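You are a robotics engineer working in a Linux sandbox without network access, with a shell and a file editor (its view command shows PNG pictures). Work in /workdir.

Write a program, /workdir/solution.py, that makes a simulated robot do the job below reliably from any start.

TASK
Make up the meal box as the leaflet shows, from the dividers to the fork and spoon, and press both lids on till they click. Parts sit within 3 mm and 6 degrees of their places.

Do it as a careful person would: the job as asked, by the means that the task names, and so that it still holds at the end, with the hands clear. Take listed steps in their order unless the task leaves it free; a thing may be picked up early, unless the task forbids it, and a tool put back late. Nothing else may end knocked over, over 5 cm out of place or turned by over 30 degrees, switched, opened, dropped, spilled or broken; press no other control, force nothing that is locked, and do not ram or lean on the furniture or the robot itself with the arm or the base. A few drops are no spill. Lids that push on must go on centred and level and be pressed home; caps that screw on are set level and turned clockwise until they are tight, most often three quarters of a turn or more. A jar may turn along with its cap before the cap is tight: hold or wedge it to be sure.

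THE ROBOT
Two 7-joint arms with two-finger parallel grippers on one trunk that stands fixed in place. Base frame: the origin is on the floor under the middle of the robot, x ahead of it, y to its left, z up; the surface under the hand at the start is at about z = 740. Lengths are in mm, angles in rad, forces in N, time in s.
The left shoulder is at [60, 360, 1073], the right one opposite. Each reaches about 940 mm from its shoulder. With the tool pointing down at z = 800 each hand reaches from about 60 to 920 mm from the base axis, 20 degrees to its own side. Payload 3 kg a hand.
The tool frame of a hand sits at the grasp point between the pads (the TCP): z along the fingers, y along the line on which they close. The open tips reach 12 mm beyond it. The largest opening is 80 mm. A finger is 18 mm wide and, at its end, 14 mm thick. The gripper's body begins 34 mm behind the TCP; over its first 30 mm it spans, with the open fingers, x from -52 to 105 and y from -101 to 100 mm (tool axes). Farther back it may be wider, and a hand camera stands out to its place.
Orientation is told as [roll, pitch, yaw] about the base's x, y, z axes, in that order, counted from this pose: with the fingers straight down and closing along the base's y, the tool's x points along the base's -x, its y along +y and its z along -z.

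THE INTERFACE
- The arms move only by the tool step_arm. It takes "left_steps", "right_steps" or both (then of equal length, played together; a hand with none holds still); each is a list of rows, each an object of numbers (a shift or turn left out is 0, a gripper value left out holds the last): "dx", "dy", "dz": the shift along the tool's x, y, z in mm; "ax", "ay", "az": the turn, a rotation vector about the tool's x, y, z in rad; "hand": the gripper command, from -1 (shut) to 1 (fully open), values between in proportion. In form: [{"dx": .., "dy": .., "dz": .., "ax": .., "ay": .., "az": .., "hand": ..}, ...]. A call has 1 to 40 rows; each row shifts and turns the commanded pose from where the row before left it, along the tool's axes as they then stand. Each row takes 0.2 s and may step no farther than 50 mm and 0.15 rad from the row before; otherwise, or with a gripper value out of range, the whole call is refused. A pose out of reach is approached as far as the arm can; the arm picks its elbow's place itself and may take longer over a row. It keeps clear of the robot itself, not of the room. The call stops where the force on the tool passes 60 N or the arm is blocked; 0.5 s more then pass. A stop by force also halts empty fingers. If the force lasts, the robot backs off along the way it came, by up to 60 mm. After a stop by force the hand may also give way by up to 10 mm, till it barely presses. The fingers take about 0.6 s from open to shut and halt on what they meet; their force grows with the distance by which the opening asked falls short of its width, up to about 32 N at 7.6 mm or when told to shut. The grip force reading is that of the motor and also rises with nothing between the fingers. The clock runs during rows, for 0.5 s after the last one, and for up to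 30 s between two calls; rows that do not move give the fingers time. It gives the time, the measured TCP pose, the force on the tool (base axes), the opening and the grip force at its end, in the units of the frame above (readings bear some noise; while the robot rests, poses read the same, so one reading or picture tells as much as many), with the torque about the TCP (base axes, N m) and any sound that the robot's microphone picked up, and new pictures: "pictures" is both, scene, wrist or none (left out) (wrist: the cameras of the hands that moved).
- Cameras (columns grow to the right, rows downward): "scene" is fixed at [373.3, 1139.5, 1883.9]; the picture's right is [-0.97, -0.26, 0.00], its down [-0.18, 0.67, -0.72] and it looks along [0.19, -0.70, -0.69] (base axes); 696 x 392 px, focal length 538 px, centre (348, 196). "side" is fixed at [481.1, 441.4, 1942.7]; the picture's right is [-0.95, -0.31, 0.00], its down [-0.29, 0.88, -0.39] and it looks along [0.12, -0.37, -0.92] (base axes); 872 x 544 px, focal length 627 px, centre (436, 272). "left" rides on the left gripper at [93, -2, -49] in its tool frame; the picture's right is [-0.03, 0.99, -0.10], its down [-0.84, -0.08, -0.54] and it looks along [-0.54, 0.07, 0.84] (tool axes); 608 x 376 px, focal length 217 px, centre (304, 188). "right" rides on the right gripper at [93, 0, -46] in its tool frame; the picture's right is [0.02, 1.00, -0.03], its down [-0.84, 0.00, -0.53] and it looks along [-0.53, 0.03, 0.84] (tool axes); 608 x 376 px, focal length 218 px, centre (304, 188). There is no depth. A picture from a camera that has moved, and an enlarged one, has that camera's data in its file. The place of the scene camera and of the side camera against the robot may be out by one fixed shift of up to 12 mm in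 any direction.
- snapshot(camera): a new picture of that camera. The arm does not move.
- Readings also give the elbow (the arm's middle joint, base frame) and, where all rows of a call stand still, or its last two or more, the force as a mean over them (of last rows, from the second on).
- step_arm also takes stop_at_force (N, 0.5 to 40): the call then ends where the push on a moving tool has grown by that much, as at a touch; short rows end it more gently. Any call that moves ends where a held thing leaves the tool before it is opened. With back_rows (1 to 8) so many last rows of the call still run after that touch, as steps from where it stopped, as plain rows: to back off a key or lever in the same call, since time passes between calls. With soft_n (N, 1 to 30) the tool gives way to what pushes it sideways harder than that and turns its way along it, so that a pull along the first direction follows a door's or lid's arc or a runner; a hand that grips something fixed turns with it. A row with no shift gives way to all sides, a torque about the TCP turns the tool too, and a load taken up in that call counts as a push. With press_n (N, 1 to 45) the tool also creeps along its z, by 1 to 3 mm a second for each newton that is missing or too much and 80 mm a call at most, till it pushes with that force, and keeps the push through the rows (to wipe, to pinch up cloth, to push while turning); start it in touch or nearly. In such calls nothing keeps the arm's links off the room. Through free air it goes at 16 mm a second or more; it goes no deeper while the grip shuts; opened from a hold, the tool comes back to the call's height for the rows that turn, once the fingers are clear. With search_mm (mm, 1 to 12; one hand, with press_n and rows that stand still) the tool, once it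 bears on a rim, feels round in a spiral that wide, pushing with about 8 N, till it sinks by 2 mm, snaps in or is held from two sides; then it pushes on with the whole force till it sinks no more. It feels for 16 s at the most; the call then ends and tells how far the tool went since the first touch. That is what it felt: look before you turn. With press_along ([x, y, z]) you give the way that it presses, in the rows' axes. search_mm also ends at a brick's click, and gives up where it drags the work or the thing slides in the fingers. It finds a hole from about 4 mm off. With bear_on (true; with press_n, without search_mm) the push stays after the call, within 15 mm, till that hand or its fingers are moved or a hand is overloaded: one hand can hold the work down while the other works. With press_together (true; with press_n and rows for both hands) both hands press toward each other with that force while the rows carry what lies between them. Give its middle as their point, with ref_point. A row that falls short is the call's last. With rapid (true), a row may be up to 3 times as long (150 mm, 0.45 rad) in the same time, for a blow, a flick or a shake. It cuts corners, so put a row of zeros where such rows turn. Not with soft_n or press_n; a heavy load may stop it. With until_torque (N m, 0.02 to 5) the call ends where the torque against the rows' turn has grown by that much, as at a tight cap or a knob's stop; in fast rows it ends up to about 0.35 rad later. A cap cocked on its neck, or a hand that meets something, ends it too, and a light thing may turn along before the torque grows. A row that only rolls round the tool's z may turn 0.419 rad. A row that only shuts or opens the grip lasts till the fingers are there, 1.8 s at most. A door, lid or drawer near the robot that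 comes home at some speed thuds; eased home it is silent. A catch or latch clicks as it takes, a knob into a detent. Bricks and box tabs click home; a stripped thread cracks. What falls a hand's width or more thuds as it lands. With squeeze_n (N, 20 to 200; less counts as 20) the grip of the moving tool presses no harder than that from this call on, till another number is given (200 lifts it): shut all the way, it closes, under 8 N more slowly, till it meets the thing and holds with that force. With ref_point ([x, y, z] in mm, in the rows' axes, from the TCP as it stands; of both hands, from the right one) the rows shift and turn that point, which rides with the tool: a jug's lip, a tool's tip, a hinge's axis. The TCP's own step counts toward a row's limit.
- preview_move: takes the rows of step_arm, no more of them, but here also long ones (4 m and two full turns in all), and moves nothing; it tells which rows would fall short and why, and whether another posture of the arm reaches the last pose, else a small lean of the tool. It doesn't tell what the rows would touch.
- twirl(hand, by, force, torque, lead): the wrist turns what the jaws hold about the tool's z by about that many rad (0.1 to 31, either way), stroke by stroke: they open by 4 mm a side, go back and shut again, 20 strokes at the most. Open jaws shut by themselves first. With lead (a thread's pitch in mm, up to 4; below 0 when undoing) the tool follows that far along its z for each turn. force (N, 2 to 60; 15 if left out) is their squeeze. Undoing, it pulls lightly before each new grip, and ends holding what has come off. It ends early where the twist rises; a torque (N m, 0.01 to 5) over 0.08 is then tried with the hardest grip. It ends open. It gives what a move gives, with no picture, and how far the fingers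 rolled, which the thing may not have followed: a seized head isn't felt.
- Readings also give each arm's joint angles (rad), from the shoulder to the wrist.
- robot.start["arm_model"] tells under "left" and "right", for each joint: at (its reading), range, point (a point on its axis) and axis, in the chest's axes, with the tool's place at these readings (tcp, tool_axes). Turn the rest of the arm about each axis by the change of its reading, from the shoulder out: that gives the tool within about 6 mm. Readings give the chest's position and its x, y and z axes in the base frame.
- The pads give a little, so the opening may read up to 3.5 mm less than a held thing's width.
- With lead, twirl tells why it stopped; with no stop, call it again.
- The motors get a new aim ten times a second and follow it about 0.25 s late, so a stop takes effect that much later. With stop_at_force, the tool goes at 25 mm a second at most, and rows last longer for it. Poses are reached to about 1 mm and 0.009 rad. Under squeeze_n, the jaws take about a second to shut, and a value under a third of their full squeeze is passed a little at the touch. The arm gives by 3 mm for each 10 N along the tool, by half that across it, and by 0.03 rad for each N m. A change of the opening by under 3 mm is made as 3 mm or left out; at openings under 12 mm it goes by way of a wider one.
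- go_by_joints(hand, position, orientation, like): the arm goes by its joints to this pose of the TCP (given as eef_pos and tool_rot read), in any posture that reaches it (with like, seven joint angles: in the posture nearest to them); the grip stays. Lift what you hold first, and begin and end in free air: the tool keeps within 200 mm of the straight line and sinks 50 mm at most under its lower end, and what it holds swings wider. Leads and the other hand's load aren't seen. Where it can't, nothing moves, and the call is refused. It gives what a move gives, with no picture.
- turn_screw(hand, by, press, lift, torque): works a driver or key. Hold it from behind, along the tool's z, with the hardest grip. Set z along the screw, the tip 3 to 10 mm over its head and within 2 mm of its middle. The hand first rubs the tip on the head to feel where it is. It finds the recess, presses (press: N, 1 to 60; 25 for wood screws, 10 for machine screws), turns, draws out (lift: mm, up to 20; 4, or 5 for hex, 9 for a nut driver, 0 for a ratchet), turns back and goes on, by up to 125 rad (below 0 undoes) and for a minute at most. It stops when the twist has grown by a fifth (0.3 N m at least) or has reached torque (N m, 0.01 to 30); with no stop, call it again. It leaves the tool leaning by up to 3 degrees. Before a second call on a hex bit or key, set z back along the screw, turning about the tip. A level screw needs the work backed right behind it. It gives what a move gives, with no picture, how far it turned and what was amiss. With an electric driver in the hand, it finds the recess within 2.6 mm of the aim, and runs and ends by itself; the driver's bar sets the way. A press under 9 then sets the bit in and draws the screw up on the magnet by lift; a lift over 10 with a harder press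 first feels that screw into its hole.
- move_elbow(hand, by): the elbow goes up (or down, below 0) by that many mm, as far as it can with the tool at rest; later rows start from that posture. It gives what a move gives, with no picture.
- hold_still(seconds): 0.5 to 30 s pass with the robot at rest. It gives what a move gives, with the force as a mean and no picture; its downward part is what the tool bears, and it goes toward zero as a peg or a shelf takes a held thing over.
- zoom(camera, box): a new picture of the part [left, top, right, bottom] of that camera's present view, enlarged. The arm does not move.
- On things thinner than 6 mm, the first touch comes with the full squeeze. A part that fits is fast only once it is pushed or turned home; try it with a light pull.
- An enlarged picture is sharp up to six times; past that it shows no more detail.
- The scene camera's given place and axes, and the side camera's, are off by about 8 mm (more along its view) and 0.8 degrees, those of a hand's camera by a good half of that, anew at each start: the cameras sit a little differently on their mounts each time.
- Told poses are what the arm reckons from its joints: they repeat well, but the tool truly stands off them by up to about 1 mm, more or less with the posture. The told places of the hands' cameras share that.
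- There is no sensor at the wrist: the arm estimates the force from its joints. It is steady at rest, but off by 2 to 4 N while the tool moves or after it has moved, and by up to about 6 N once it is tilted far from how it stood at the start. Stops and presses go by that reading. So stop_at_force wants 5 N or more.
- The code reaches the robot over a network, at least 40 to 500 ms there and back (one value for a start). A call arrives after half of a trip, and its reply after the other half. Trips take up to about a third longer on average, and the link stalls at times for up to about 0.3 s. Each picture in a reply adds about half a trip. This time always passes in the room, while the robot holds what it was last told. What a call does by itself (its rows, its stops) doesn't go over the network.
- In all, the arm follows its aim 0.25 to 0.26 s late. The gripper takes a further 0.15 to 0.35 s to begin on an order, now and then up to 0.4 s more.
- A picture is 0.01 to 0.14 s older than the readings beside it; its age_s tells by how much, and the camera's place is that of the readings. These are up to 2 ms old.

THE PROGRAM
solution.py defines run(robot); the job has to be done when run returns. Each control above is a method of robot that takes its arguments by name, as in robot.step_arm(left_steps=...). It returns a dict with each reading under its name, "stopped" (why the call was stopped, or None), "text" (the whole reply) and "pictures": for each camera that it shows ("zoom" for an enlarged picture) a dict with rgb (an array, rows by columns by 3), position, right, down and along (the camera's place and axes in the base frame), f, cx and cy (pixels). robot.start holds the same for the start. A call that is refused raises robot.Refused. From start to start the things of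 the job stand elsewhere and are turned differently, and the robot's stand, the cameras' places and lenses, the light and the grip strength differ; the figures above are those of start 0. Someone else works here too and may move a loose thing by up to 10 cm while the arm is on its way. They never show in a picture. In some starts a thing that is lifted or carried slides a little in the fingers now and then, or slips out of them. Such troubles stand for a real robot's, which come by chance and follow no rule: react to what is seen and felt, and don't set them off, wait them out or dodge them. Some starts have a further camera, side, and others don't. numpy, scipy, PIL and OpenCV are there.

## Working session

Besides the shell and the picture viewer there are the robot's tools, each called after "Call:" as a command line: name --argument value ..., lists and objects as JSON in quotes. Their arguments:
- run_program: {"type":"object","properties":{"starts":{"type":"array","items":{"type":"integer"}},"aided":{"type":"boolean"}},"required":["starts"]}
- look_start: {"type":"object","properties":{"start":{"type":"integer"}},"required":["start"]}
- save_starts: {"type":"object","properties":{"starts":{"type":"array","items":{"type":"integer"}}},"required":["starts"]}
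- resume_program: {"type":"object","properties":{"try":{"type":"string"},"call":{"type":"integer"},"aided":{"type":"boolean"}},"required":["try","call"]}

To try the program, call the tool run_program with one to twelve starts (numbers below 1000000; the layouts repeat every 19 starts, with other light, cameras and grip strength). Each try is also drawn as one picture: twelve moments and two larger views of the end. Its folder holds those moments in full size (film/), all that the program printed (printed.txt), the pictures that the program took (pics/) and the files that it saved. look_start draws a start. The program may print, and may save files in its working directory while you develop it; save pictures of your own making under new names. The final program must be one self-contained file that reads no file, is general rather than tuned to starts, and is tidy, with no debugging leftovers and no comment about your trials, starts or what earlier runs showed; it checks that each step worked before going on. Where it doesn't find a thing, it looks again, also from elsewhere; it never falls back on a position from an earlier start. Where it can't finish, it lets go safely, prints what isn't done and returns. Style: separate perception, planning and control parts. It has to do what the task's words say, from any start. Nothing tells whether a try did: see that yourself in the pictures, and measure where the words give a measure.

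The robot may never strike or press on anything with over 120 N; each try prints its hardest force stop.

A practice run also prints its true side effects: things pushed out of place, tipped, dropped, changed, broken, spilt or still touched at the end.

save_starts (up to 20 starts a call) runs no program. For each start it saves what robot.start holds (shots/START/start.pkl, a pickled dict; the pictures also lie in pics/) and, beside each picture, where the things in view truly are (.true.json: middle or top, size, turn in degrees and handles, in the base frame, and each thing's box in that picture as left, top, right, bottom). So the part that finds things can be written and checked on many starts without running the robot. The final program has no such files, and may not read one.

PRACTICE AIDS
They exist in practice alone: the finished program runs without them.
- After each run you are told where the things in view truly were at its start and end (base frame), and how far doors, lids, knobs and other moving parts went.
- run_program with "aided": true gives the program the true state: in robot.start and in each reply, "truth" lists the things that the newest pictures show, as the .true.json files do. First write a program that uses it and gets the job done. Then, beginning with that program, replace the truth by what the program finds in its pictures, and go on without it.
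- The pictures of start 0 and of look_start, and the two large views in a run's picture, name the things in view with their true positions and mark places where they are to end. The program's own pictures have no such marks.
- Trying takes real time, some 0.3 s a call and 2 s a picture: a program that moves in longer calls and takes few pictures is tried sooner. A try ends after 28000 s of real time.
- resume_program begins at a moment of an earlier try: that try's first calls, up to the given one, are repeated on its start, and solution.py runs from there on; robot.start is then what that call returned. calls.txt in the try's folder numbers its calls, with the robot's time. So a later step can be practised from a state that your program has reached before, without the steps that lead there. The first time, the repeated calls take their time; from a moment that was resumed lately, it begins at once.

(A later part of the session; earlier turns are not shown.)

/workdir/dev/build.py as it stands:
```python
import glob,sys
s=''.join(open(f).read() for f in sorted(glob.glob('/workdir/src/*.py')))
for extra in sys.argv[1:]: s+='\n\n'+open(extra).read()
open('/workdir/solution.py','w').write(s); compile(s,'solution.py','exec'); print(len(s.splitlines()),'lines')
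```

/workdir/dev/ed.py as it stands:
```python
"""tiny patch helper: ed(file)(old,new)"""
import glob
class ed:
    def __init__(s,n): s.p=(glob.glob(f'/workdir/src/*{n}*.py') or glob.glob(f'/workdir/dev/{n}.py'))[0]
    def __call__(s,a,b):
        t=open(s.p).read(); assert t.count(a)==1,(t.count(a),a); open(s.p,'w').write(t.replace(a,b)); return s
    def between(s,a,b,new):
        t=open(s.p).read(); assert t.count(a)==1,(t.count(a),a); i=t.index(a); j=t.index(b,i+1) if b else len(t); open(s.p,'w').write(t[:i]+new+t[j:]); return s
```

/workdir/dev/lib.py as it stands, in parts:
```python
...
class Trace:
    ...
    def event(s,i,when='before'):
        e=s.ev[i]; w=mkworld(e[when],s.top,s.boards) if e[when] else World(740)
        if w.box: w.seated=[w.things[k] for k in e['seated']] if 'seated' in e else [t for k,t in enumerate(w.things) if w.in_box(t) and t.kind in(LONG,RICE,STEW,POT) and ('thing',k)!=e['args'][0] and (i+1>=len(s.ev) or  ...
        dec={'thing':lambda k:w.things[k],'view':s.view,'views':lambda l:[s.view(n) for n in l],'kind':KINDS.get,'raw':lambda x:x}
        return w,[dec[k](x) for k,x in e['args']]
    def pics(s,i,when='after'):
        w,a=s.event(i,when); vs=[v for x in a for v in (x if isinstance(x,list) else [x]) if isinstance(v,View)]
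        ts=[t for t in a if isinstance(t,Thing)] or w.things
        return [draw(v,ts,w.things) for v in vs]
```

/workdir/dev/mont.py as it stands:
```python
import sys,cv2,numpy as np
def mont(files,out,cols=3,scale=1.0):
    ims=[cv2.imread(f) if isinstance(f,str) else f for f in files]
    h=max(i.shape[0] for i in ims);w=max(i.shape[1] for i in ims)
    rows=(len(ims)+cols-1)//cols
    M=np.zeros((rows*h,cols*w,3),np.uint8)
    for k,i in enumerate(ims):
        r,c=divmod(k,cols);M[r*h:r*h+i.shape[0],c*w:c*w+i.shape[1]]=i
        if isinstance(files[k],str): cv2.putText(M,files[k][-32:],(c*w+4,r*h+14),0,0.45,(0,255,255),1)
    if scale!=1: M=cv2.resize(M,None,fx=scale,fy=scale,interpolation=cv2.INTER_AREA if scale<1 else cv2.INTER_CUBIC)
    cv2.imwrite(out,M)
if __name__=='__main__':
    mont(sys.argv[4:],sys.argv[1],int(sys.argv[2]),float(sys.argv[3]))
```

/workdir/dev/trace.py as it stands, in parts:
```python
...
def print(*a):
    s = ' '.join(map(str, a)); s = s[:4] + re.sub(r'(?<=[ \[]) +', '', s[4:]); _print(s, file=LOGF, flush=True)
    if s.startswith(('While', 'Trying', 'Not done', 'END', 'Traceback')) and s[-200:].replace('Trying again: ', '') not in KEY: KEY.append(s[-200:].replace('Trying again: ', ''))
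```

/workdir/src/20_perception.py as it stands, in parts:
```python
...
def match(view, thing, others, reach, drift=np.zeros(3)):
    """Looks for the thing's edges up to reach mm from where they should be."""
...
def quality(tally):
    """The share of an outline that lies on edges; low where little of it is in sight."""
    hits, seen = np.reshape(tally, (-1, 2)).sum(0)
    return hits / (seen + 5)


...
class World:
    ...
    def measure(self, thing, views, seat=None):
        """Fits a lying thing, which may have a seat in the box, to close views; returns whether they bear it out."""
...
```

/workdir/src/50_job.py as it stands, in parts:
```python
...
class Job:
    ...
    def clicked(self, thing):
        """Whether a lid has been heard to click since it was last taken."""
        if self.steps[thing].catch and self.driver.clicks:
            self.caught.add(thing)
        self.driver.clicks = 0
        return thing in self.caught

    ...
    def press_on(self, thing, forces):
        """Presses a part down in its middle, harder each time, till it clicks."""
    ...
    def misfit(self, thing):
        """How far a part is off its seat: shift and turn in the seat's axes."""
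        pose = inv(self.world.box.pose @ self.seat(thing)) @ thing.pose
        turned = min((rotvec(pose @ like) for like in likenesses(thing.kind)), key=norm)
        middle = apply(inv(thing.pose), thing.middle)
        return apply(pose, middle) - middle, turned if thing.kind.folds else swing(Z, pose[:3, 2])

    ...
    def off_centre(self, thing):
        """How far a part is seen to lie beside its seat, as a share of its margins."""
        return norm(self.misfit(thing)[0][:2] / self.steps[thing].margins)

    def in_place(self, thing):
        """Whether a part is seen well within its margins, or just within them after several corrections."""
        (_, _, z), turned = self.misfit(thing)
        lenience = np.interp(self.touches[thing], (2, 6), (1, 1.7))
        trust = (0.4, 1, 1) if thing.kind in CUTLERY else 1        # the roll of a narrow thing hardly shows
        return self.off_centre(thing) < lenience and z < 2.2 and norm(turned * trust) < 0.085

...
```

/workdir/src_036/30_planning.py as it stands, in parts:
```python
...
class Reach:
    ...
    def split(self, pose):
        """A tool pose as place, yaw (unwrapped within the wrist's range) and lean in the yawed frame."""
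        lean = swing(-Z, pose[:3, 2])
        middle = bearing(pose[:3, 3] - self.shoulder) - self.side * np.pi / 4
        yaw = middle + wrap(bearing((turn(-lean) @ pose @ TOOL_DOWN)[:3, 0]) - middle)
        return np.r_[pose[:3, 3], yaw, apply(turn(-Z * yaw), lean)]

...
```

View /workdir/view/a.png

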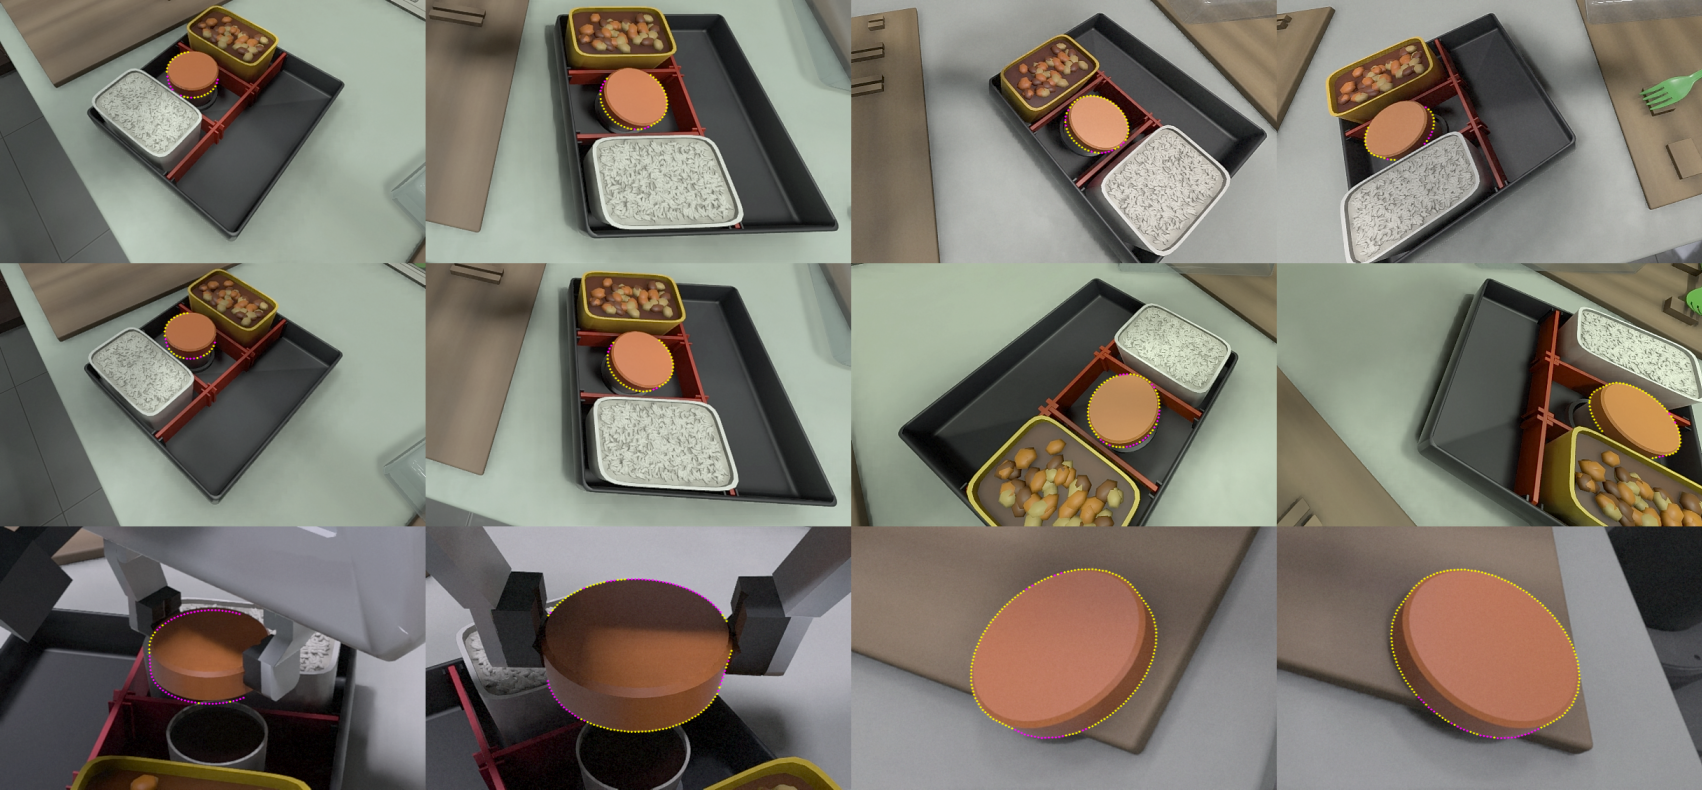

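```bash
cd /workdir/dev && cat > e1.py <<'E'
from ed import ed
e=ed('job')
e.between("        z, centred = self.misfit","            self.press_on(thing, (25, 45, 55))",'''        z, centred, clicked = self.misfit(thing)[0][2], self.off_centre(thing) < 1, self.clicked(thing)
        fast = touches > 0 if clicked else touches > 1 and z < catch / 2
        if self.in_place(thing) and (fast or not catch) or clicked and touches > 1:
            return True
        if clicked or catch and centred and z < catch + 3 and touches < 2:
''')
E
python3 e1.py; awk 'length>120' ../src/*.py
cat > weak.py <<'E'
import glob,re,sys,collections,numpy as np
R=collections.defaultdict(list)
for g in sys.argv[1:]:
 for f in sorted(glob.glob('/workdir/runs/'+g+'/trace.txt')):
  d=f.split('/')[-2].replace('start','')
  if d in('036_113','033_87','035_103'): continue
  for l in open(f):
    m=re.match(r'\s+E(\d+) (measure|match_up) ([a-z ]+?)[\[(].*\| (.*)',l)
    if not m or '-> False' in l: continue
    parts=re.findall(r'([a-z ]+):([\d/,]+)',m[4])
    for k,(nm,q) in enumerate(parts[:2 if m[2]=='match_up' else 1]):
        a=np.array([x.split('/') for x in q.split(',')],float); R[m[2],m[3] if not k else 'box'].append((round((a[:,0]*a[:,1]).sum()/(a[:,1].sum()+5)),f'{d}:{m[1]}'))
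for k,v in sorted(R.items()):
    v.sort(); print(*k,len(v),'median',v[len(v)//2][0],' '.join(f'{q}@{s}' for q,s in v[:5]))
E
python3 weak.py '03[2356]*'
```

```text
match_up box 474 median 94 59@035_101:71 60@033_86:91 60@035_98:92 60@036_115:91 61@035_101:93
match_up box lid 51 median 93 76@033_86:91 79@035_98:92 79@036_117:91 80@036_107:93 80@036_109:93
match_up fork 46 median 84 72@035_96:73 73@032_79:70 73@035_105:69 74@033_91:75 74@036_110:69
match_up long divider 47 median 97 93@033_89:21 94@033_90:21 94@035_100:21 95@032_73:21 95@035_104:21
match_up pot lid 50 median 89 44@035_94:60 45@036_109:59 49@032_97:60 50@032_77:65 50@032_81:63
match_up rice tub 45 median 86 55@036_118:42 63@035_99:42 64@032_77:43 64@032_80:42 67@032_79:43
match_up sauce pot 55 median 87 77@032_79:55 78@035_104:53 78@035_94:54 79@036_103:54 80@033_116:58
match_up short divider 90 median 97 88@033_89:28 90@033_89:35 93@032_73:35 93@033_84:28 93@033_86:35
match_up spoon 45 median 90 69@036_114:79 72@032_80:78 72@036_115:78 73@033_91:84 75@036_118:78
match_up stew tub 45 median 90 74@032_73:48 77@033_92:52 77@036_117:48 78@035_104:47 81@032_80:48
measure box 838 median 87 3@036_119:105 7@033_116:17 7@033_86:95 8@036_103:17 9@032_80:95
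measure box lid 136 median 95 77@033_82:95 87@032_72:94 87@036_107:88 91@032_69:107 91@035_95:94
measure fork 192 median 89 75@036_110:71 77@032_73:85 78@033_116:94 79@032_69:77 79@036_103:85
measure long divider 91 median 90 80@033_84:18 83@032_97:24 84@033_88:26 85@032_81:25 86@032_75:24
measure pot lid 139 median 96 51@035_94:57 57@032_97:57 57@035_94:62 57@036_119:57 58@036_109:64
measure rice tub 92 median 97 90@036_111:39 91@033_83:48 93@033_116:39 94@032_69:48 94@032_73:39
measure sauce pot 91 median 95 66@032_76:55 70@032_73:56 70@032_81:59 71@032_70:58 72@032_67:56
measure short divider 180 median 93 69@032_69:42 74@032_73:32 74@032_79:33 74@033_116:25 74@033_116:32
measure spoon 189 median 88 73@032_75:79 75@032_67:83 77@032_70:92 77@035_106:87 78@032_67:86
measure stew tub 91 median 96 87@032_79:51 88@032_69:54 89@032_73:50 89@032_81:51 90@032_76:49
```

```bash
cd /workdir/dev && cat > boxq.py <<'E'
from lib import *
import lib,re
Q=[]; _f=lib.fit
def f2(l,v,*a,**k):
    r=_f(l,v,*a,**k); Q.append(quality(list(r.values()))); return r
lib.fit=f2; R=[]
for f in sorted(glob.glob('/workdir/runs/03[2356]*/trace.txt')):
    d=os.path.dirname(f)
    if d[-12:] in('036_start113','/033_start87'): continue
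    t=Trace(d)
    for l in open(f):
        m=re.match(r'\s+E(\d+) measure box\[.*\| box:(\d+)/\d+,(\d+)',l)
        if m and int(m[2])+int(m[3])<150:
            w,x=t.event(int(m[1])); Q.clear(); w.measure(*x[:2]); R.append((round(max(Q),2),d[-12:].strip('/'),int(m[1])))
R.sort(); print(len(R),R[:14]); ims=[]; seen=set()
for q,d,i in R:
    if d not in seen and len(seen)<4: seen.add(d); ims+=Trace(d).pics(i)
mont(ims,'/workdir/view/a.png',4,.75)
E
python3 boxq.py
```

```text
109 [(np.float64(0.64), '035_start103', 17), (np.float64(0.64), '036_start103', 17), (np.float64(0.66), '033_start116', 17), (np.float64(0.72), '036_start119', 105), (np.float64(0.73), '033_start90', 93), (np.float64(0.74), '033_start90', 96), (np.float64(0.74), '035_start106', 106), (np.float64(0.74), '036_start109', 97), (np.float64(0.75), '032_start73', 95), (np.float64(0.75), '032_start81', 106), (np.float64(0.75), '033_start84', 17), (np.float64(0.75), '033_start88', 107), (np.float64(0.75), '033_start92', 99), (np.float64(0.75), '036_start103', 92)]
```

View /workdir/view/a.png

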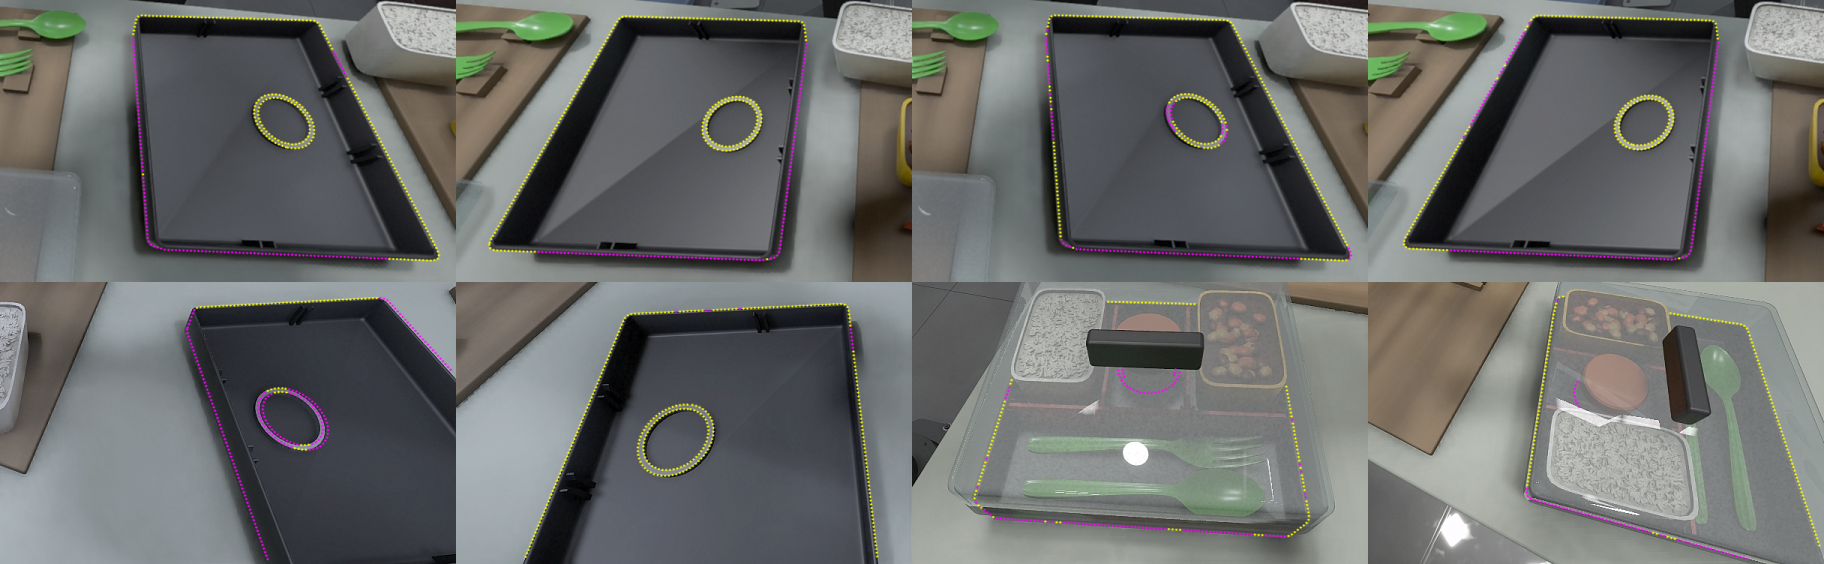

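```bash
cd /workdir && python3 dev/build.py dev/trace.py
```

```text
2507 lines
```

Call:
run_program --starts '[113,120,121,122,123,124,125,126,127,128,129,130]'

```text
start 113: the program ran to its end; ended at 756 s after 450 calls; force stops 0; side effects: none; picture: runs/037_start113/film.png
truly, at the start (base frame, mm): meal box middle [762.0, 123.0, 763.0], turned 5.0 degrees; long divider middle [764.0, 451.0, 769.0], turned -58.0 degrees; short divider middle [730.0, 366.0, 769.0], turned 96.0 degrees; short divider middle [692.0, 340.0, 769.0], turned 101.0 degrees; rice tub middle [530.0, 384.0, 778.0], turned 161.0 degrees; stew tub middle [591.0, 290.0, 778.0], turned -160.0 degrees; sauce pot middle [664.0, 557.0, 765.0], turned -57.0 degrees; takeaway fork middle [668.0, -237.0, 773.0], turned -62.0 degrees; takeaway spoon middle [600.0, -263.0, 769.0], turned 102.0 degrees; sauce pot lid middle [569.0, 558.0, 755.0], turned 127.0 degrees; meal box lid middle [849.0, -115.0, 784.0], turned 150.0 degrees; meal lid board middle [737.0, -205.0, 758.0], turned -64.0 degrees; divider board middle [666.0, 380.0, 757.0], turned -82.0 degrees
truly, at the end (base frame, mm): meal box middle [694.0, 103.0, 763.0], turned 5.0 degrees; long divider middle [695.0, 87.0, 764.0], turned 5.0 degrees; short divider middle [664.0, 135.0, 764.0], turned 95.0 degrees; short divider middle [719.0, 139.0, 764.0], turned 95.0 degrees; rice tub middle [632.0, 132.0, 773.0], turned 4.0 degrees; stew tub middle [750.0, 141.0, 773.0], turned -175.0 degrees; sauce pot middle [690.0, 137.0, 769.0], turned -49.0 degrees; takeaway fork middle [697.0, 70.0, 758.0], turned 5.0 degrees; takeaway spoon middle [698.0, 40.0, 758.0], turned 5.0 degrees; sauce pot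 lid middle [690.0, 137.0, 785.0], turned 132.0 degrees; meal box lid middle [694.0, 103.0, 798.0], turned -176.0 degrees; divider board middle [666.0, 380.0, 757.0], turned -82.0 degrees; meal lid board middle [737.0, -205.0, 758.0], turned -64.0 degrees
the pot lid is not where it was.
END f[0.4 -0.3] s[0.4 -0.5] clicks 2 slides [1, 1]
END t 756.2 calls 450 views 173 cpu 88

start 120: the program ran to its end; ended at 822 s after 470 calls; force stops 0; side effects: none; picture: runs/037_start120/film.png
truly, at the start (base frame, mm): meal box middle [831.0, 148.0, 752.0], turned 114.0 degrees; long divider middle [815.0, 536.0, 759.0], turned 49.0 degrees; short divider middle [771.0, 384.0, 759.0], turned 84.0 degrees; short divider middle [695.0, 391.0, 759.0], turned 88.0 degrees; rice tub middle [560.0, 340.0, 769.0], turned 12.0 degrees; stew tub middle [602.0, 443.0, 769.0], turned 98.0 degrees; sauce pot middle [621.0, 593.0, 759.0], turned -61.0 degrees; takeaway fork middle [689.0, -171.0, 760.0], turned -85.0 degrees; takeaway spoon middle [603.0, -171.0, 756.0], turned 89.0 degrees; sauce pot lid middle [579.0, 541.0, 752.0], turned 54.0 degrees; meal box lid middle [868.0, -225.0, 773.0], turned -119.0 degrees; meal lid board middle [755.0, -157.0, 745.0], turned -82.0 degrees; divider board middle [687.0, 441.0, 745.0], turned -96.0 degrees
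truly, at the end (base frame, mm): meal box middle [674.0, 80.0, 752.0], turned -168.0 degrees; long divider middle [671.0, 96.0, 754.0], turned 12.0 degrees; short divider middle [651.0, 36.0, 754.0], turned -78.0 degrees; short divider middle [713.0, 49.0, 754.0], turned -78.0 degrees; rice tub middle [747.0, 57.0, 764.0], turned 12.0 degrees; stew tub middle [617.0, 29.0, 764.0], turned 12.0 degrees; sauce pot middle [681.0, 42.0, 758.0], turned 52.0 degrees; takeaway fork middle [667.0, 116.0, 747.0], turned -168.0 degrees; takeaway spoon middle [659.0, 149.0, 747.0], turned -168.0 degrees; sauce pot lid middle [681.0, 42.0, 777.0], turned 50.0 degrees; meal box lid middle [674.0, 80.0, 791.0], turned -168.0 degrees; divider board middle [687.0, 441.0, 745.0], turned -96.0 degrees
the box slipped out of the fingers.
END f[-0.9 -0.6] s[-0.1 0.6] clicks 2 slides [1, 1]
END t 822.1 calls 470 views 177 cpu 105

start 121: the program ran to its end; ended at 736 s after 448 calls; force stops 0; side effects: none; picture: runs/037_start121/film.png
truly, at the start (base frame, mm): meal box middle [782.0, -23.0, 755.0], turned 98.0 degrees; long divider middle [864.0, 280.0, 760.0], turned 6.0 degrees; short divider middle [793.0, 209.0, 761.0], turned 107.0 degrees; short divider middle [733.0, 183.0, 761.0], turned 104.0 degrees; rice tub middle [649.0, 117.0, 770.0], turned -78.0 degrees; stew tub middle [615.0, 199.0, 770.0], turned -70.0 degrees; sauce pot middle [778.0, 361.0, 766.0], turned 10.0 degrees; takeaway fork middle [653.0, -300.0, 765.0], turned 88.0 degrees; takeaway spoon middle [615.0, -393.0, 758.0], turned -82.0 degrees; sauce pot lid middle [554.0, 265.0, 755.0], turned -28.0 degrees; meal box lid middle [842.0, -297.0, 777.0], turned 91.0 degrees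; divider board middle [705.0, 226.0, 749.0], turned -73.0 degrees; meal lid board middle [728.0, -299.0, 750.0], turned -83.0 degrees
truly, at the end (base frame, mm): meal box middle [696.0, -43.0, 755.0], turned 98.0 degrees; long divider middle [712.0, -41.0, 757.0], turned -82.0 degrees; short divider middle [660.0, -21.0, 757.0], turned -172.0 degrees; short divider middle [667.0, -76.0, 757.0], turned -172.0 degrees; rice tub middle [671.0, -107.0, 766.0], turned -81.0 degrees; stew tub middle [654.0, 10.0, 766.0], turned -82.0 degrees; sauce pot middle [662.0, -48.0, 761.0], turned -55.0 degrees; takeaway fork middle [729.0, -38.0, 750.0], turned 98.0 degrees; takeaway spoon middle [759.0, -34.0, 750.0], turned 98.0 degrees; sauce pot lid middle [662.0, -48.0, 777.0], turned -97.0 degrees; meal box lid middle [696.0, -43.0, 790.0], turned -82.0 degrees; meal lid board middle [728.0, -299.0, 750.0], turned -83.0 degrees; divider board middle [705.0, 226.0, 749.0], turned -73.0 degrees
END f[0.3 -0.5] s[0.6 -0.6] clicks 2 slides [1, 1]
END t 736.4 calls 448 views 171 cpu 92

start 122: the program ran to its end; ended at 775 s after 449 calls; force stops 0; side effects: none; picture: runs/037_start122/film.png
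truly, at the start (base frame, mm): meal box middle [799.0, -57.0, 752.0], turned -95.0 degrees; long divider middle [859.0, 241.0, 759.0], turned 94.0 degrees; short divider middle [793.0, 176.0, 759.0], turned 95.0 degrees; short divider middle [735.0, 195.0, 759.0], turned 86.0 degrees; rice tub middle [580.0, 117.0, 769.0], turned 177.0 degrees; stew tub middle [674.0, 179.0, 769.0], turned 1.0 degrees; sauce pot middle [566.0, 267.0, 764.0], turned 5.0 degrees; takeaway fork middle [662.0, -349.0, 758.0], turned 103.0 degrees; takeaway spoon middle [601.0, -301.0, 757.0], turned 98.0 degrees; sauce pot lid middle [668.0, 388.0, 742.0], turned -131.0 degrees; meal box lid middle [861.0, -293.0, 774.0], turned 3.0 degrees; divider board middle [714.0, 231.0, 745.0], turned -86.0 degrees; meal lid board middle [735.0, -341.0, 744.0], turned -89.0 degrees
truly, at the end (base frame, mm): meal box middle [672.0, -59.0, 752.0], turned 6.0 degrees; long divider middle [673.0, -77.0, 753.0], turned -174.0 degrees; short divider middle [637.0, -23.0, 753.0], turned 95.0 degrees; short divider middle [699.0, -17.0, 753.0], turned -85.0 degrees; rice tub middle [600.0, -27.0, 764.0], turned -174.0 degrees; stew tub middle [735.0, -13.0, 764.0], turned 5.0 degrees; sauce pot middle [668.0, -21.0, 758.0], turned 12.0 degrees; takeaway fork middle [675.0, -97.0, 746.0], turned 5.0 degrees; takeaway spoon middle [678.0, -131.0, 746.0], turned 6.0 degrees; sauce pot lid middle [668.0, -21.0, 777.0], turned -48.0 degrees; meal box lid middle [672.0, -59.0, 792.0], turned 6.0 degrees; meal lid board middle [735.0, -342.0, 744.0], turned -89.0 degrees; divider board middle [714.0, 231.0, 745.0], turned -86.0 degrees
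END f[-0.9 -0.9] s[-0.8 0.7] clicks 2 slides [1, 1]
END t 774.6 calls 449 views 175 cpu 87

start 123: the program ran to its end; ended at 766 s after 462 calls; force stops 0; side effects: none; picture: runs/037_start123/film.png
truly, at the start (base frame, mm): meal box middle [769.0, -125.0, 763.0], turned 131.0 degrees; long divider middle [898.0, 174.0, 769.0], turned 82.0 degrees; short divider middle [853.0, 111.0, 769.0], turned 85.0 degrees; short divider middle [791.0, 142.0, 769.0], turned 82.0 degrees; rice tub middle [719.0, 184.0, 779.0], turned -147.0 degrees; stew tub middle [593.0, 76.0, 777.0], turned 44.0 degrees; sauce pot middle [809.0, 339.0, 765.0], turned 44.0 degrees; takeaway fork middle [581.0, -406.0, 771.0], turned -89.0 degrees; takeaway spoon middle [511.0, -401.0, 767.0], turned 70.0 degrees; sauce pot lid middle [725.0, 359.0, 754.0], turned -30.0 degrees; meal box lid middle [724.0, -472.0, 786.0], turned -19.0 degrees; meal lid board middle [651.0, -415.0, 756.0], turned -91.0 degrees; divider board middle [762.0, 192.0, 756.0], turned -98.0 degrees
truly, at the end (base frame, mm): meal box middle [715.0, -108.0, 763.0], turned 61.0 degrees; long divider middle [730.0, -116.0, 764.0], turned 61.0 degrees; short divider middle [668.0, -117.0, 764.0], turned 151.0 degrees; short divider middle [698.0, -64.0, 764.0], turned 151.0 degrees; rice tub middle [651.0, -146.0, 774.0], turned -119.0 degrees; stew tub middle [713.0, -33.0, 774.0], turned 61.0 degrees; sauce pot middle [682.0, -90.0, 769.0], turned 31.0 degrees; takeaway fork middle [747.0, -125.0, 758.0], turned 61.0 degrees; takeaway spoon middle [776.0, -142.0, 758.0], turned 61.0 degrees; sauce pot lid middle [682.0, -90.0, 787.0], turned -47.0 degrees; meal box lid middle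 [715.0, -108.0, 801.0], turned 61.0 degrees; meal lid board middle [651.0, -415.0, 756.0], turned -91.0 degrees
END f[0.7 -0.1] s[-0.6 0.2] clicks 2 slides [2, 1]
END t 766.5 calls 462 views 179 cpu 91

start 124: the program ran to its end; ended at 806 s after 458 calls; force stops 0; side effects: none; picture: runs/037_start124/film.png
truly, at the start (base frame, mm): meal box middle [782.0, 129.0, 761.0], turned 32.0 degrees; long divider middle [762.0, 485.0, 768.0], turned -154.0 degrees; short divider middle [737.0, 391.0, 768.0], turned 105.0 degrees; short divider middle [704.0, 372.0, 768.0], turned 110.0 degrees; rice tub middle [520.0, 291.0, 778.0], turned -140.0 degrees; stew tub middle [569.0, 380.0, 778.0], turned 90.0 degrees; sauce pot middle [653.0, 507.0, 773.0], turned 64.0 degrees; takeaway fork middle [748.0, -162.0, 766.0], turned -97.0 degrees; takeaway spoon middle [643.0, -155.0, 759.0], turned -108.0 degrees; sauce pot lid middle [551.0, 502.0, 762.0], turned -106.0 degrees; meal box lid middle [916.0, -147.0, 784.0], turned 175.0 degrees; divider board middle [639.0, 411.0, 754.0], turned -74.0 degrees; meal lid board middle [800.0, -157.0, 754.0], turned -82.0 degrees
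truly, at the end (base frame, mm): meal box middle [684.0, 99.0, 761.0], turned 22.0 degrees; long divider middle [691.0, 82.0, 763.0], turned -158.0 degrees; short divider middle [699.0, 145.0, 763.0], turned 112.0 degrees; short divider middle [642.0, 122.0, 763.0], turned 112.0 degrees; rice tub middle [609.0, 108.0, 773.0], turned -158.0 degrees; stew tub middle [731.0, 158.0, 773.0], turned 23.0 degrees; sauce pot middle [669.0, 134.0, 768.0], turned 72.0 degrees; takeaway fork middle [697.0, 65.0, 756.0], turned 22.0 degrees; takeaway spoon middle [710.0, 33.0, 756.0], turned 22.0 degrees; sauce pot lid middle [669.0, 134.0, 786.0], turned -103.0 degrees; meal box lid middle [684.0, 99.0, 800.0], turned -158.0 degrees; divider board middle [639.0, 411.0, 754.0], turned -74.0 degrees
the pot lid slipped out of the fingers.
END f[-0.8 0.1] s[-0.9 0. ] clicks 2 slides [1, 1]
END t 806.0 calls 458 views 173 cpu 91

start 125: the program ran to its end; ended at 756 s after 439 calls; force stops 0; side effects: none; picture: runs/037_start125/film.png
truly, at the start (base frame, mm): meal box middle [818.0, -140.0, 746.0], turned 3.0 degrees; long divider middle [883.0, 135.0, 752.0], turned -52.0 degrees; short divider middle [828.0, 67.0, 752.0], turned 70.0 degrees; short divider middle [773.0, 99.0, 752.0], turned 73.0 degrees; rice tub middle [702.0, 159.0, 761.0], turned 76.0 degrees; stew tub middle [601.0, 18.0, 753.0], turned -51.0 degrees; sauce pot middle [771.0, 241.0, 756.0], turned -30.0 degrees; takeaway fork middle [634.0, -488.0, 756.0], turned 88.0 degrees; takeaway spoon middle [547.0, -551.0, 749.0], turned 54.0 degrees; sauce pot lid middle [617.0, 247.0, 745.0], turned -34.0 degrees; meal box lid middle [794.0, -463.0, 769.0], turned -47.0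 degrees; divider board middle [754.0, 151.0, 740.0], turned -107.0 degrees; meal lid board middle [704.0, -488.0, 741.0], turned -92.0 degrees
truly, at the end (base frame, mm): meal box middle [683.0, -120.0, 746.0], turned 23.0 degrees; long divider middle [690.0, -135.0, 747.0], turned 23.0 degrees; short divider middle [645.0, -99.0, 747.0], turned -67.0 degrees; short divider middle [697.0, -78.0, 747.0], turned -67.0 degrees; rice tub middle [614.0, -112.0, 756.0], turned 23.0 degrees; stew tub middle [725.0, -65.0, 756.0], turned -158.0 degrees; sauce pot middle [669.0, -89.0, 752.0], turned -20.0 degrees; takeaway fork middle [696.0, -152.0, 741.0], turned 23.0 degrees; takeaway spoon middle [710.0, -181.0, 741.0], turned 23.0 degrees; sauce pot lid middle [669.0, -89.0, 768.0], turned -42.0 degrees; meal box lid middle [683.0, -120.0, 782.0], turned 23.0 degrees; meal lid board middle [701.0, -486.0, 741.0], turned -92.0 degrees
truly, parts that move: brown carton back bottom flap turns from 90 (shut) to 0 (open) degrees: 0 at the start, 0 to 0 on the way, 0 at the end
END f[0.2 -0. ] s[1.1 -0.7] clicks 2 slides [1, 1]
END t 755.7 calls 439 views 167 cpu 98

start 126: the program ran to its end; ended at 1019 s after 619 calls; force stops 0; side effects: none; picture: runs/037_start126/film.png
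truly, at the start (base frame, mm): meal box middle [820.0, 125.0, 760.0], turned -33.0 degrees; long divider middle [800.0, 425.0, 766.0], turned 108.0 degrees; short divider middle [767.0, 368.0, 766.0], turned 108.0 degrees; short divider middle [697.0, 339.0, 766.0], turned 109.0 degrees; rice tub middle [585.0, 338.0, 775.0], turned -114.0 degrees; stew tub middle [569.0, 237.0, 775.0], turned -129.0 degrees; sauce pot middle [698.0, 492.0, 770.0], turned -91.0 degrees; takeaway fork middle [771.0, -264.0, 766.0], turned -97.0 degrees; takeaway spoon middle [718.0, -232.0, 765.0], turned 103.0 degrees; sauce pot lid middle [612.0, 499.0, 757.0], turned -75.0 degrees; meal box lid middle [929.0, -329.0, 781.0], turned 156.0 degrees; divider board middle [674.0, 383.0, 753.0], turned -72.0 degrees
truly, at the end (base frame, mm): meal box middle [708.0, 103.0, 760.0], turned -34.0 degrees; long divider middle [699.0, 90.0, 761.0], turned 146.0 degrees; short divider middle [751.0, 116.0, 761.0], turned -124.0 degrees; short divider middle [704.0, 149.0, 761.0], turned -124.0 degrees; rice tub middle [676.0, 168.0, 770.0], turned -34.0 degrees; stew tub middle [780.0, 99.0, 770.0], turned -34.0 degrees; sauce pot middle [727.0, 133.0, 765.0], turned -108.0 degrees; takeaway fork middle [690.0, 74.0, 755.0], turned -34.0 degrees; takeaway spoon middle [672.0, 49.0, 754.0], turned -34.0 degrees; sauce pot lid middle [727.0, 133.0, 782.0], turned -47.0 degrees; meal box lid middle [708.0, 103.0, 796.0], turned 146.0 degrees; divider board middle [674.0, 384.0, 753.0], turned -72.0 degrees
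the box is not where it was.
the box lid does not go into its seat.
END f[1.1 -0.4] s[0. 0.7] clicks 2 slides [1, 1]
END t 1018.8 calls 619 views 285 cpu 158

start 127: the program ran to its end; ended at 798 s after 446 calls; force stops 0; side effects: none; picture: runs/037_start127/film.png
truly, at the start (base frame, mm): meal box middle [760.0, -25.0, 760.0], turned 108.0 degrees; long divider middle [890.0, 308.0, 767.0], turned 77.0 degrees; short divider middle [833.0, 210.0, 767.0], turned 93.0 degrees; short divider middle [764.0, 213.0, 767.0], turned 94.0 degrees; rice tub middle [614.0, 254.0, 777.0], turned 101.0 degrees; stew tub middle [563.0, 146.0, 777.0], turned 119.0 degrees; sauce pot middle [777.0, 368.0, 771.0], turned 123.0 degrees; takeaway fork middle [625.0, -358.0, 769.0], turned 94.0 degrees; takeaway spoon middle [569.0, -301.0, 761.0], turned 102.0 degrees; sauce pot lid middle [674.0, 436.0, 750.0], turned 86.0 degrees; meal box lid middle [834.0, -297.0, 783.0], turned 48.0 degrees; meal lid board middle [705.0, -349.0, 753.0], turned -84.0 degrees
truly, at the end (base frame, mm): meal box middle [681.0, -44.0, 760.0], turned 108.0 degrees; long divider middle [698.0, -39.0, 761.0], turned -72.0 degrees; short divider middle [655.0, -86.0, 761.0], turned -162.0 degrees; short divider middle [635.0, -26.0, 761.0], turned -162.0 degrees; rice tub middle [665.0, -121.0, 771.0], turned 108.0 degrees; stew tub middle [623.0, 8.0, 771.0], turned 108.0 degrees; sauce pot middle [645.0, -56.0, 766.0], turned 64.0 degrees; takeaway fork middle [718.0, -32.0, 754.0], turned 108.0 degrees; takeaway spoon middle [750.0, -22.0, 754.0], turned 108.0 degrees; sauce pot lid middle [645.0, -57.0, 786.0], turned 44.0 degrees; meal box lid middle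 [681.0, -44.0, 799.0], turned 108.0 degrees; meal lid board middle [707.0, -349.0, 753.0], turned -84.0 degrees; divider board middle [723.0, 258.0, 753.0], turned -86.0 degrees
END f[0.4 -1.3] s[0.1 0.7] clicks 2 slides [1, 1]
END t 798.0 calls 446 views 171 cpu 97

start 128: the program ran to its end; ended at 803 s after 465 calls; force stops 0; side effects: none; picture: runs/037_start128/film.png
truly, at the start (base frame, mm): meal box middle [780.0, -85.0, 745.0], turned -3.0 degrees; long divider middle [887.0, 297.0, 752.0], turned 93.0 degrees; short divider middle [842.0, 251.0, 752.0], turned 93.0 degrees; short divider middle [775.0, 261.0, 752.0], turned 81.0 degrees; rice tub middle [615.0, 377.0, 761.0], turned -136.0 degrees; stew tub middle [656.0, 147.0, 757.0], turned 82.0 degrees; sauce pot middle [810.0, 372.0, 756.0], turned -103.0 degrees; takeaway fork middle [723.0, -374.0, 753.0], turned -82.0 degrees; takeaway spoon middle [640.0, -442.0, 742.0], turned -71.0 degrees; sauce pot lid middle [689.0, 365.0, 746.0], turned 52.0 degrees; meal box lid middle [926.0, -394.0, 767.0], turned -180.0 degrees
truly, at the end (base frame, mm): meal box middle [694.0, -64.0, 745.0], turned -3.0 degrees; long divider middle [692.0, -80.0, 747.0], turned -3.0 degrees; short divider middle [724.0, -32.0, 747.0], turned 86.0 degrees; short divider middle [667.0, -29.0, 747.0], turned -93.0 degrees; rice tub middle [636.0, -26.0, 756.0], turned 176.0 degrees; stew tub middle [756.0, -34.0, 756.0], turned 177.0 degrees; sauce pot middle [695.0, -30.0, 751.0], turned -106.0 degrees; takeaway fork middle [690.0, -98.0, 741.0], turned -3.0 degrees; takeaway spoon middle [690.0, -129.0, 740.0], turned -4.0 degrees; sauce pot lid middle [695.0, -30.0, 768.0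], turned 49.0 degrees; meal box lid middle [694.0, -64.0, 781.0], turned 177.0 degrees; divider board middle [758.0, 290.0, 739.0], turned -87.0 degrees; meal lid board middle [802.0, -375.0, 739.0], turned -85.0 degrees
the stew tub slipped out of the fingers.
END f[-0.8 -0.3] s[0.2 -0.6] clicks 2 slides [1, 1]
END t 803.1 calls 465 views 176 cpu 93

start 129: the program ran to its end; ended at 990 s after 491 calls; force stops 0; side effects: none; picture: runs/037_start129/film.png
truly, at the start (base frame, mm): meal box middle [745.0, 16.0, 759.0], turned -153.0 degrees; long divider middle [861.0, 355.0, 766.0], turned 108.0 degrees; short divider middle [844.0, 282.0, 766.0], turned 109.0 degrees; short divider middle [764.0, 273.0, 766.0], turned 114.0 degrees; rice tub middle [613.0, 172.0, 775.0], turned -61.0 degrees; stew tub middle [656.0, 280.0, 775.0], turned -86.0 degrees; sauce pot middle [585.0, 417.0, 761.0], turned 11.0 degrees; takeaway fork middle [663.0, -304.0, 769.0], turned -102.0 degrees; takeaway spoon middle [589.0, -285.0, 765.0], turned 70.0 degrees; sauce pot lid middle [716.0, 434.0, 759.0], turned -25.0 degrees; meal box lid middle [843.0, -321.0, 783.0], turned -75.0 degrees; divider board middle [730.0, 313.0, 752.0], turned -72.0 degrees; meal lid board middle [728.0, -313.0, 753.0], turned -98.0 degrees
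truly, at the end (base frame, mm): meal box middle [683.0, 25.0, 759.0], turned -162.0 degrees; long divider middle [677.0, 41.0, 760.0], turned -162.0 degrees; short divider middle [665.0, -19.0, 760.0], turned 108.0 degrees; short divider middle [722.0, 0.0, 760.0], turned 108.0 degrees; rice tub middle [754.0, 9.0, 770.0], turned -163.0 degrees; stew tub middle [632.0, -29.0, 770.0], turned -162.0 degrees; sauce pot middle [693.0, -9.0, 765.0], turned 83.0 degrees; takeaway fork middle [672.0, 59.0, 754.0], turned -162.0 degrees; takeaway spoon middle [661.0, 90.0, 754.0], turned -162.0 degrees; sauce pot lid middle [693.0, -9.0, 783.0], turned -24.0 degrees; meal box lid middle [683.0, 25.0, 797.0], turned 18.0 degrees; meal lid board middle [728.0, -313.0, 753.0], turned -98.0 degrees; divider board middle [730.0, 314.0, 752.0], turned -72.0 degrees
the box is not where it was.
the sauce pot slipped out of the fingers.
END f[0.1 -0.2] s[0.3 -0.1] clicks 2 slides [1, 1]
END t 989.9 calls 491 views 183 cpu 106

start 130: the program ran to its end; ended at 765 s after 449 calls; force stops 0; side effects: none; picture: runs/037_start130/film.png
truly, at the start (base frame, mm): meal box middle [800.0, 33.0, 750.0], turned 12.0 degrees; long divider middle [790.0, 357.0, 757.0], turned 17.0 degrees; short divider middle [807.0, 278.0, 757.0], turned 99.0 degrees; short divider middle [736.0, 259.0, 757.0], turned 103.0 degrees; rice tub middle [620.0, 193.0, 767.0], turned 15.0 degrees; stew tub middle [601.0, 303.0, 767.0], turned 91.0 degrees; sauce pot middle [601.0, 370.0, 762.0], turned 76.0 degrees; takeaway fork middle [678.0, -229.0, 760.0], turned -103.0 degrees; takeaway spoon middle [571.0, -201.0, 741.0], turned -104.0 degrees; sauce pot lid middle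 [520.0, 444.0, 741.0], turned -30.0 degrees; meal box lid middle [840.0, -320.0, 774.0], turned -52.0 degrees; meal lid board middle [750.0, -245.0, 744.0], turned -103.0 degrees; divider board middle [710.0, 311.0, 743.0], turned -81.0 degrees
truly, at the end (base frame, mm): meal box middle [734.0, 24.0, 750.0], turned 2.0 degrees; long divider middle [734.0, 6.0, 752.0], turned 2.0 degrees; short divider middle [701.0, 61.0, 752.0], turned 92.0 degrees; short divider middle [764.0, 64.0, 752.0], turned 92.0 degrees; rice tub middle [666.0, 61.0, 762.0], turned 2.0 degrees; stew tub middle [799.0, 66.0, 762.0], turned 2.0 degrees; sauce pot middle [731.0, 61.0, 757.0], turned 80.0 degrees; takeaway fork middle [734.0, -14.0, 745.0], turned 2.0 degrees; takeaway spoon middle [736.0, -49.0, 745.0], turned 2.0 degrees; sauce pot lid middle [731.0, 61.0, 775.0], turned -11.0 degrees; meal box lid middle [734.0, 24.0, 790.0], turned 2.0 degrees; divider board middle [710.0, 311.0, 743.0], turned -81.0 degrees; meal lid board middle [746.0, -243.0, 744.0], turned -103.0 degrees
END f[-0.3 0.1] s[0.1 -0.3] clicks 2 slides [1, 1]
END t 764.6 calls 449 views 171 cpu 107
```

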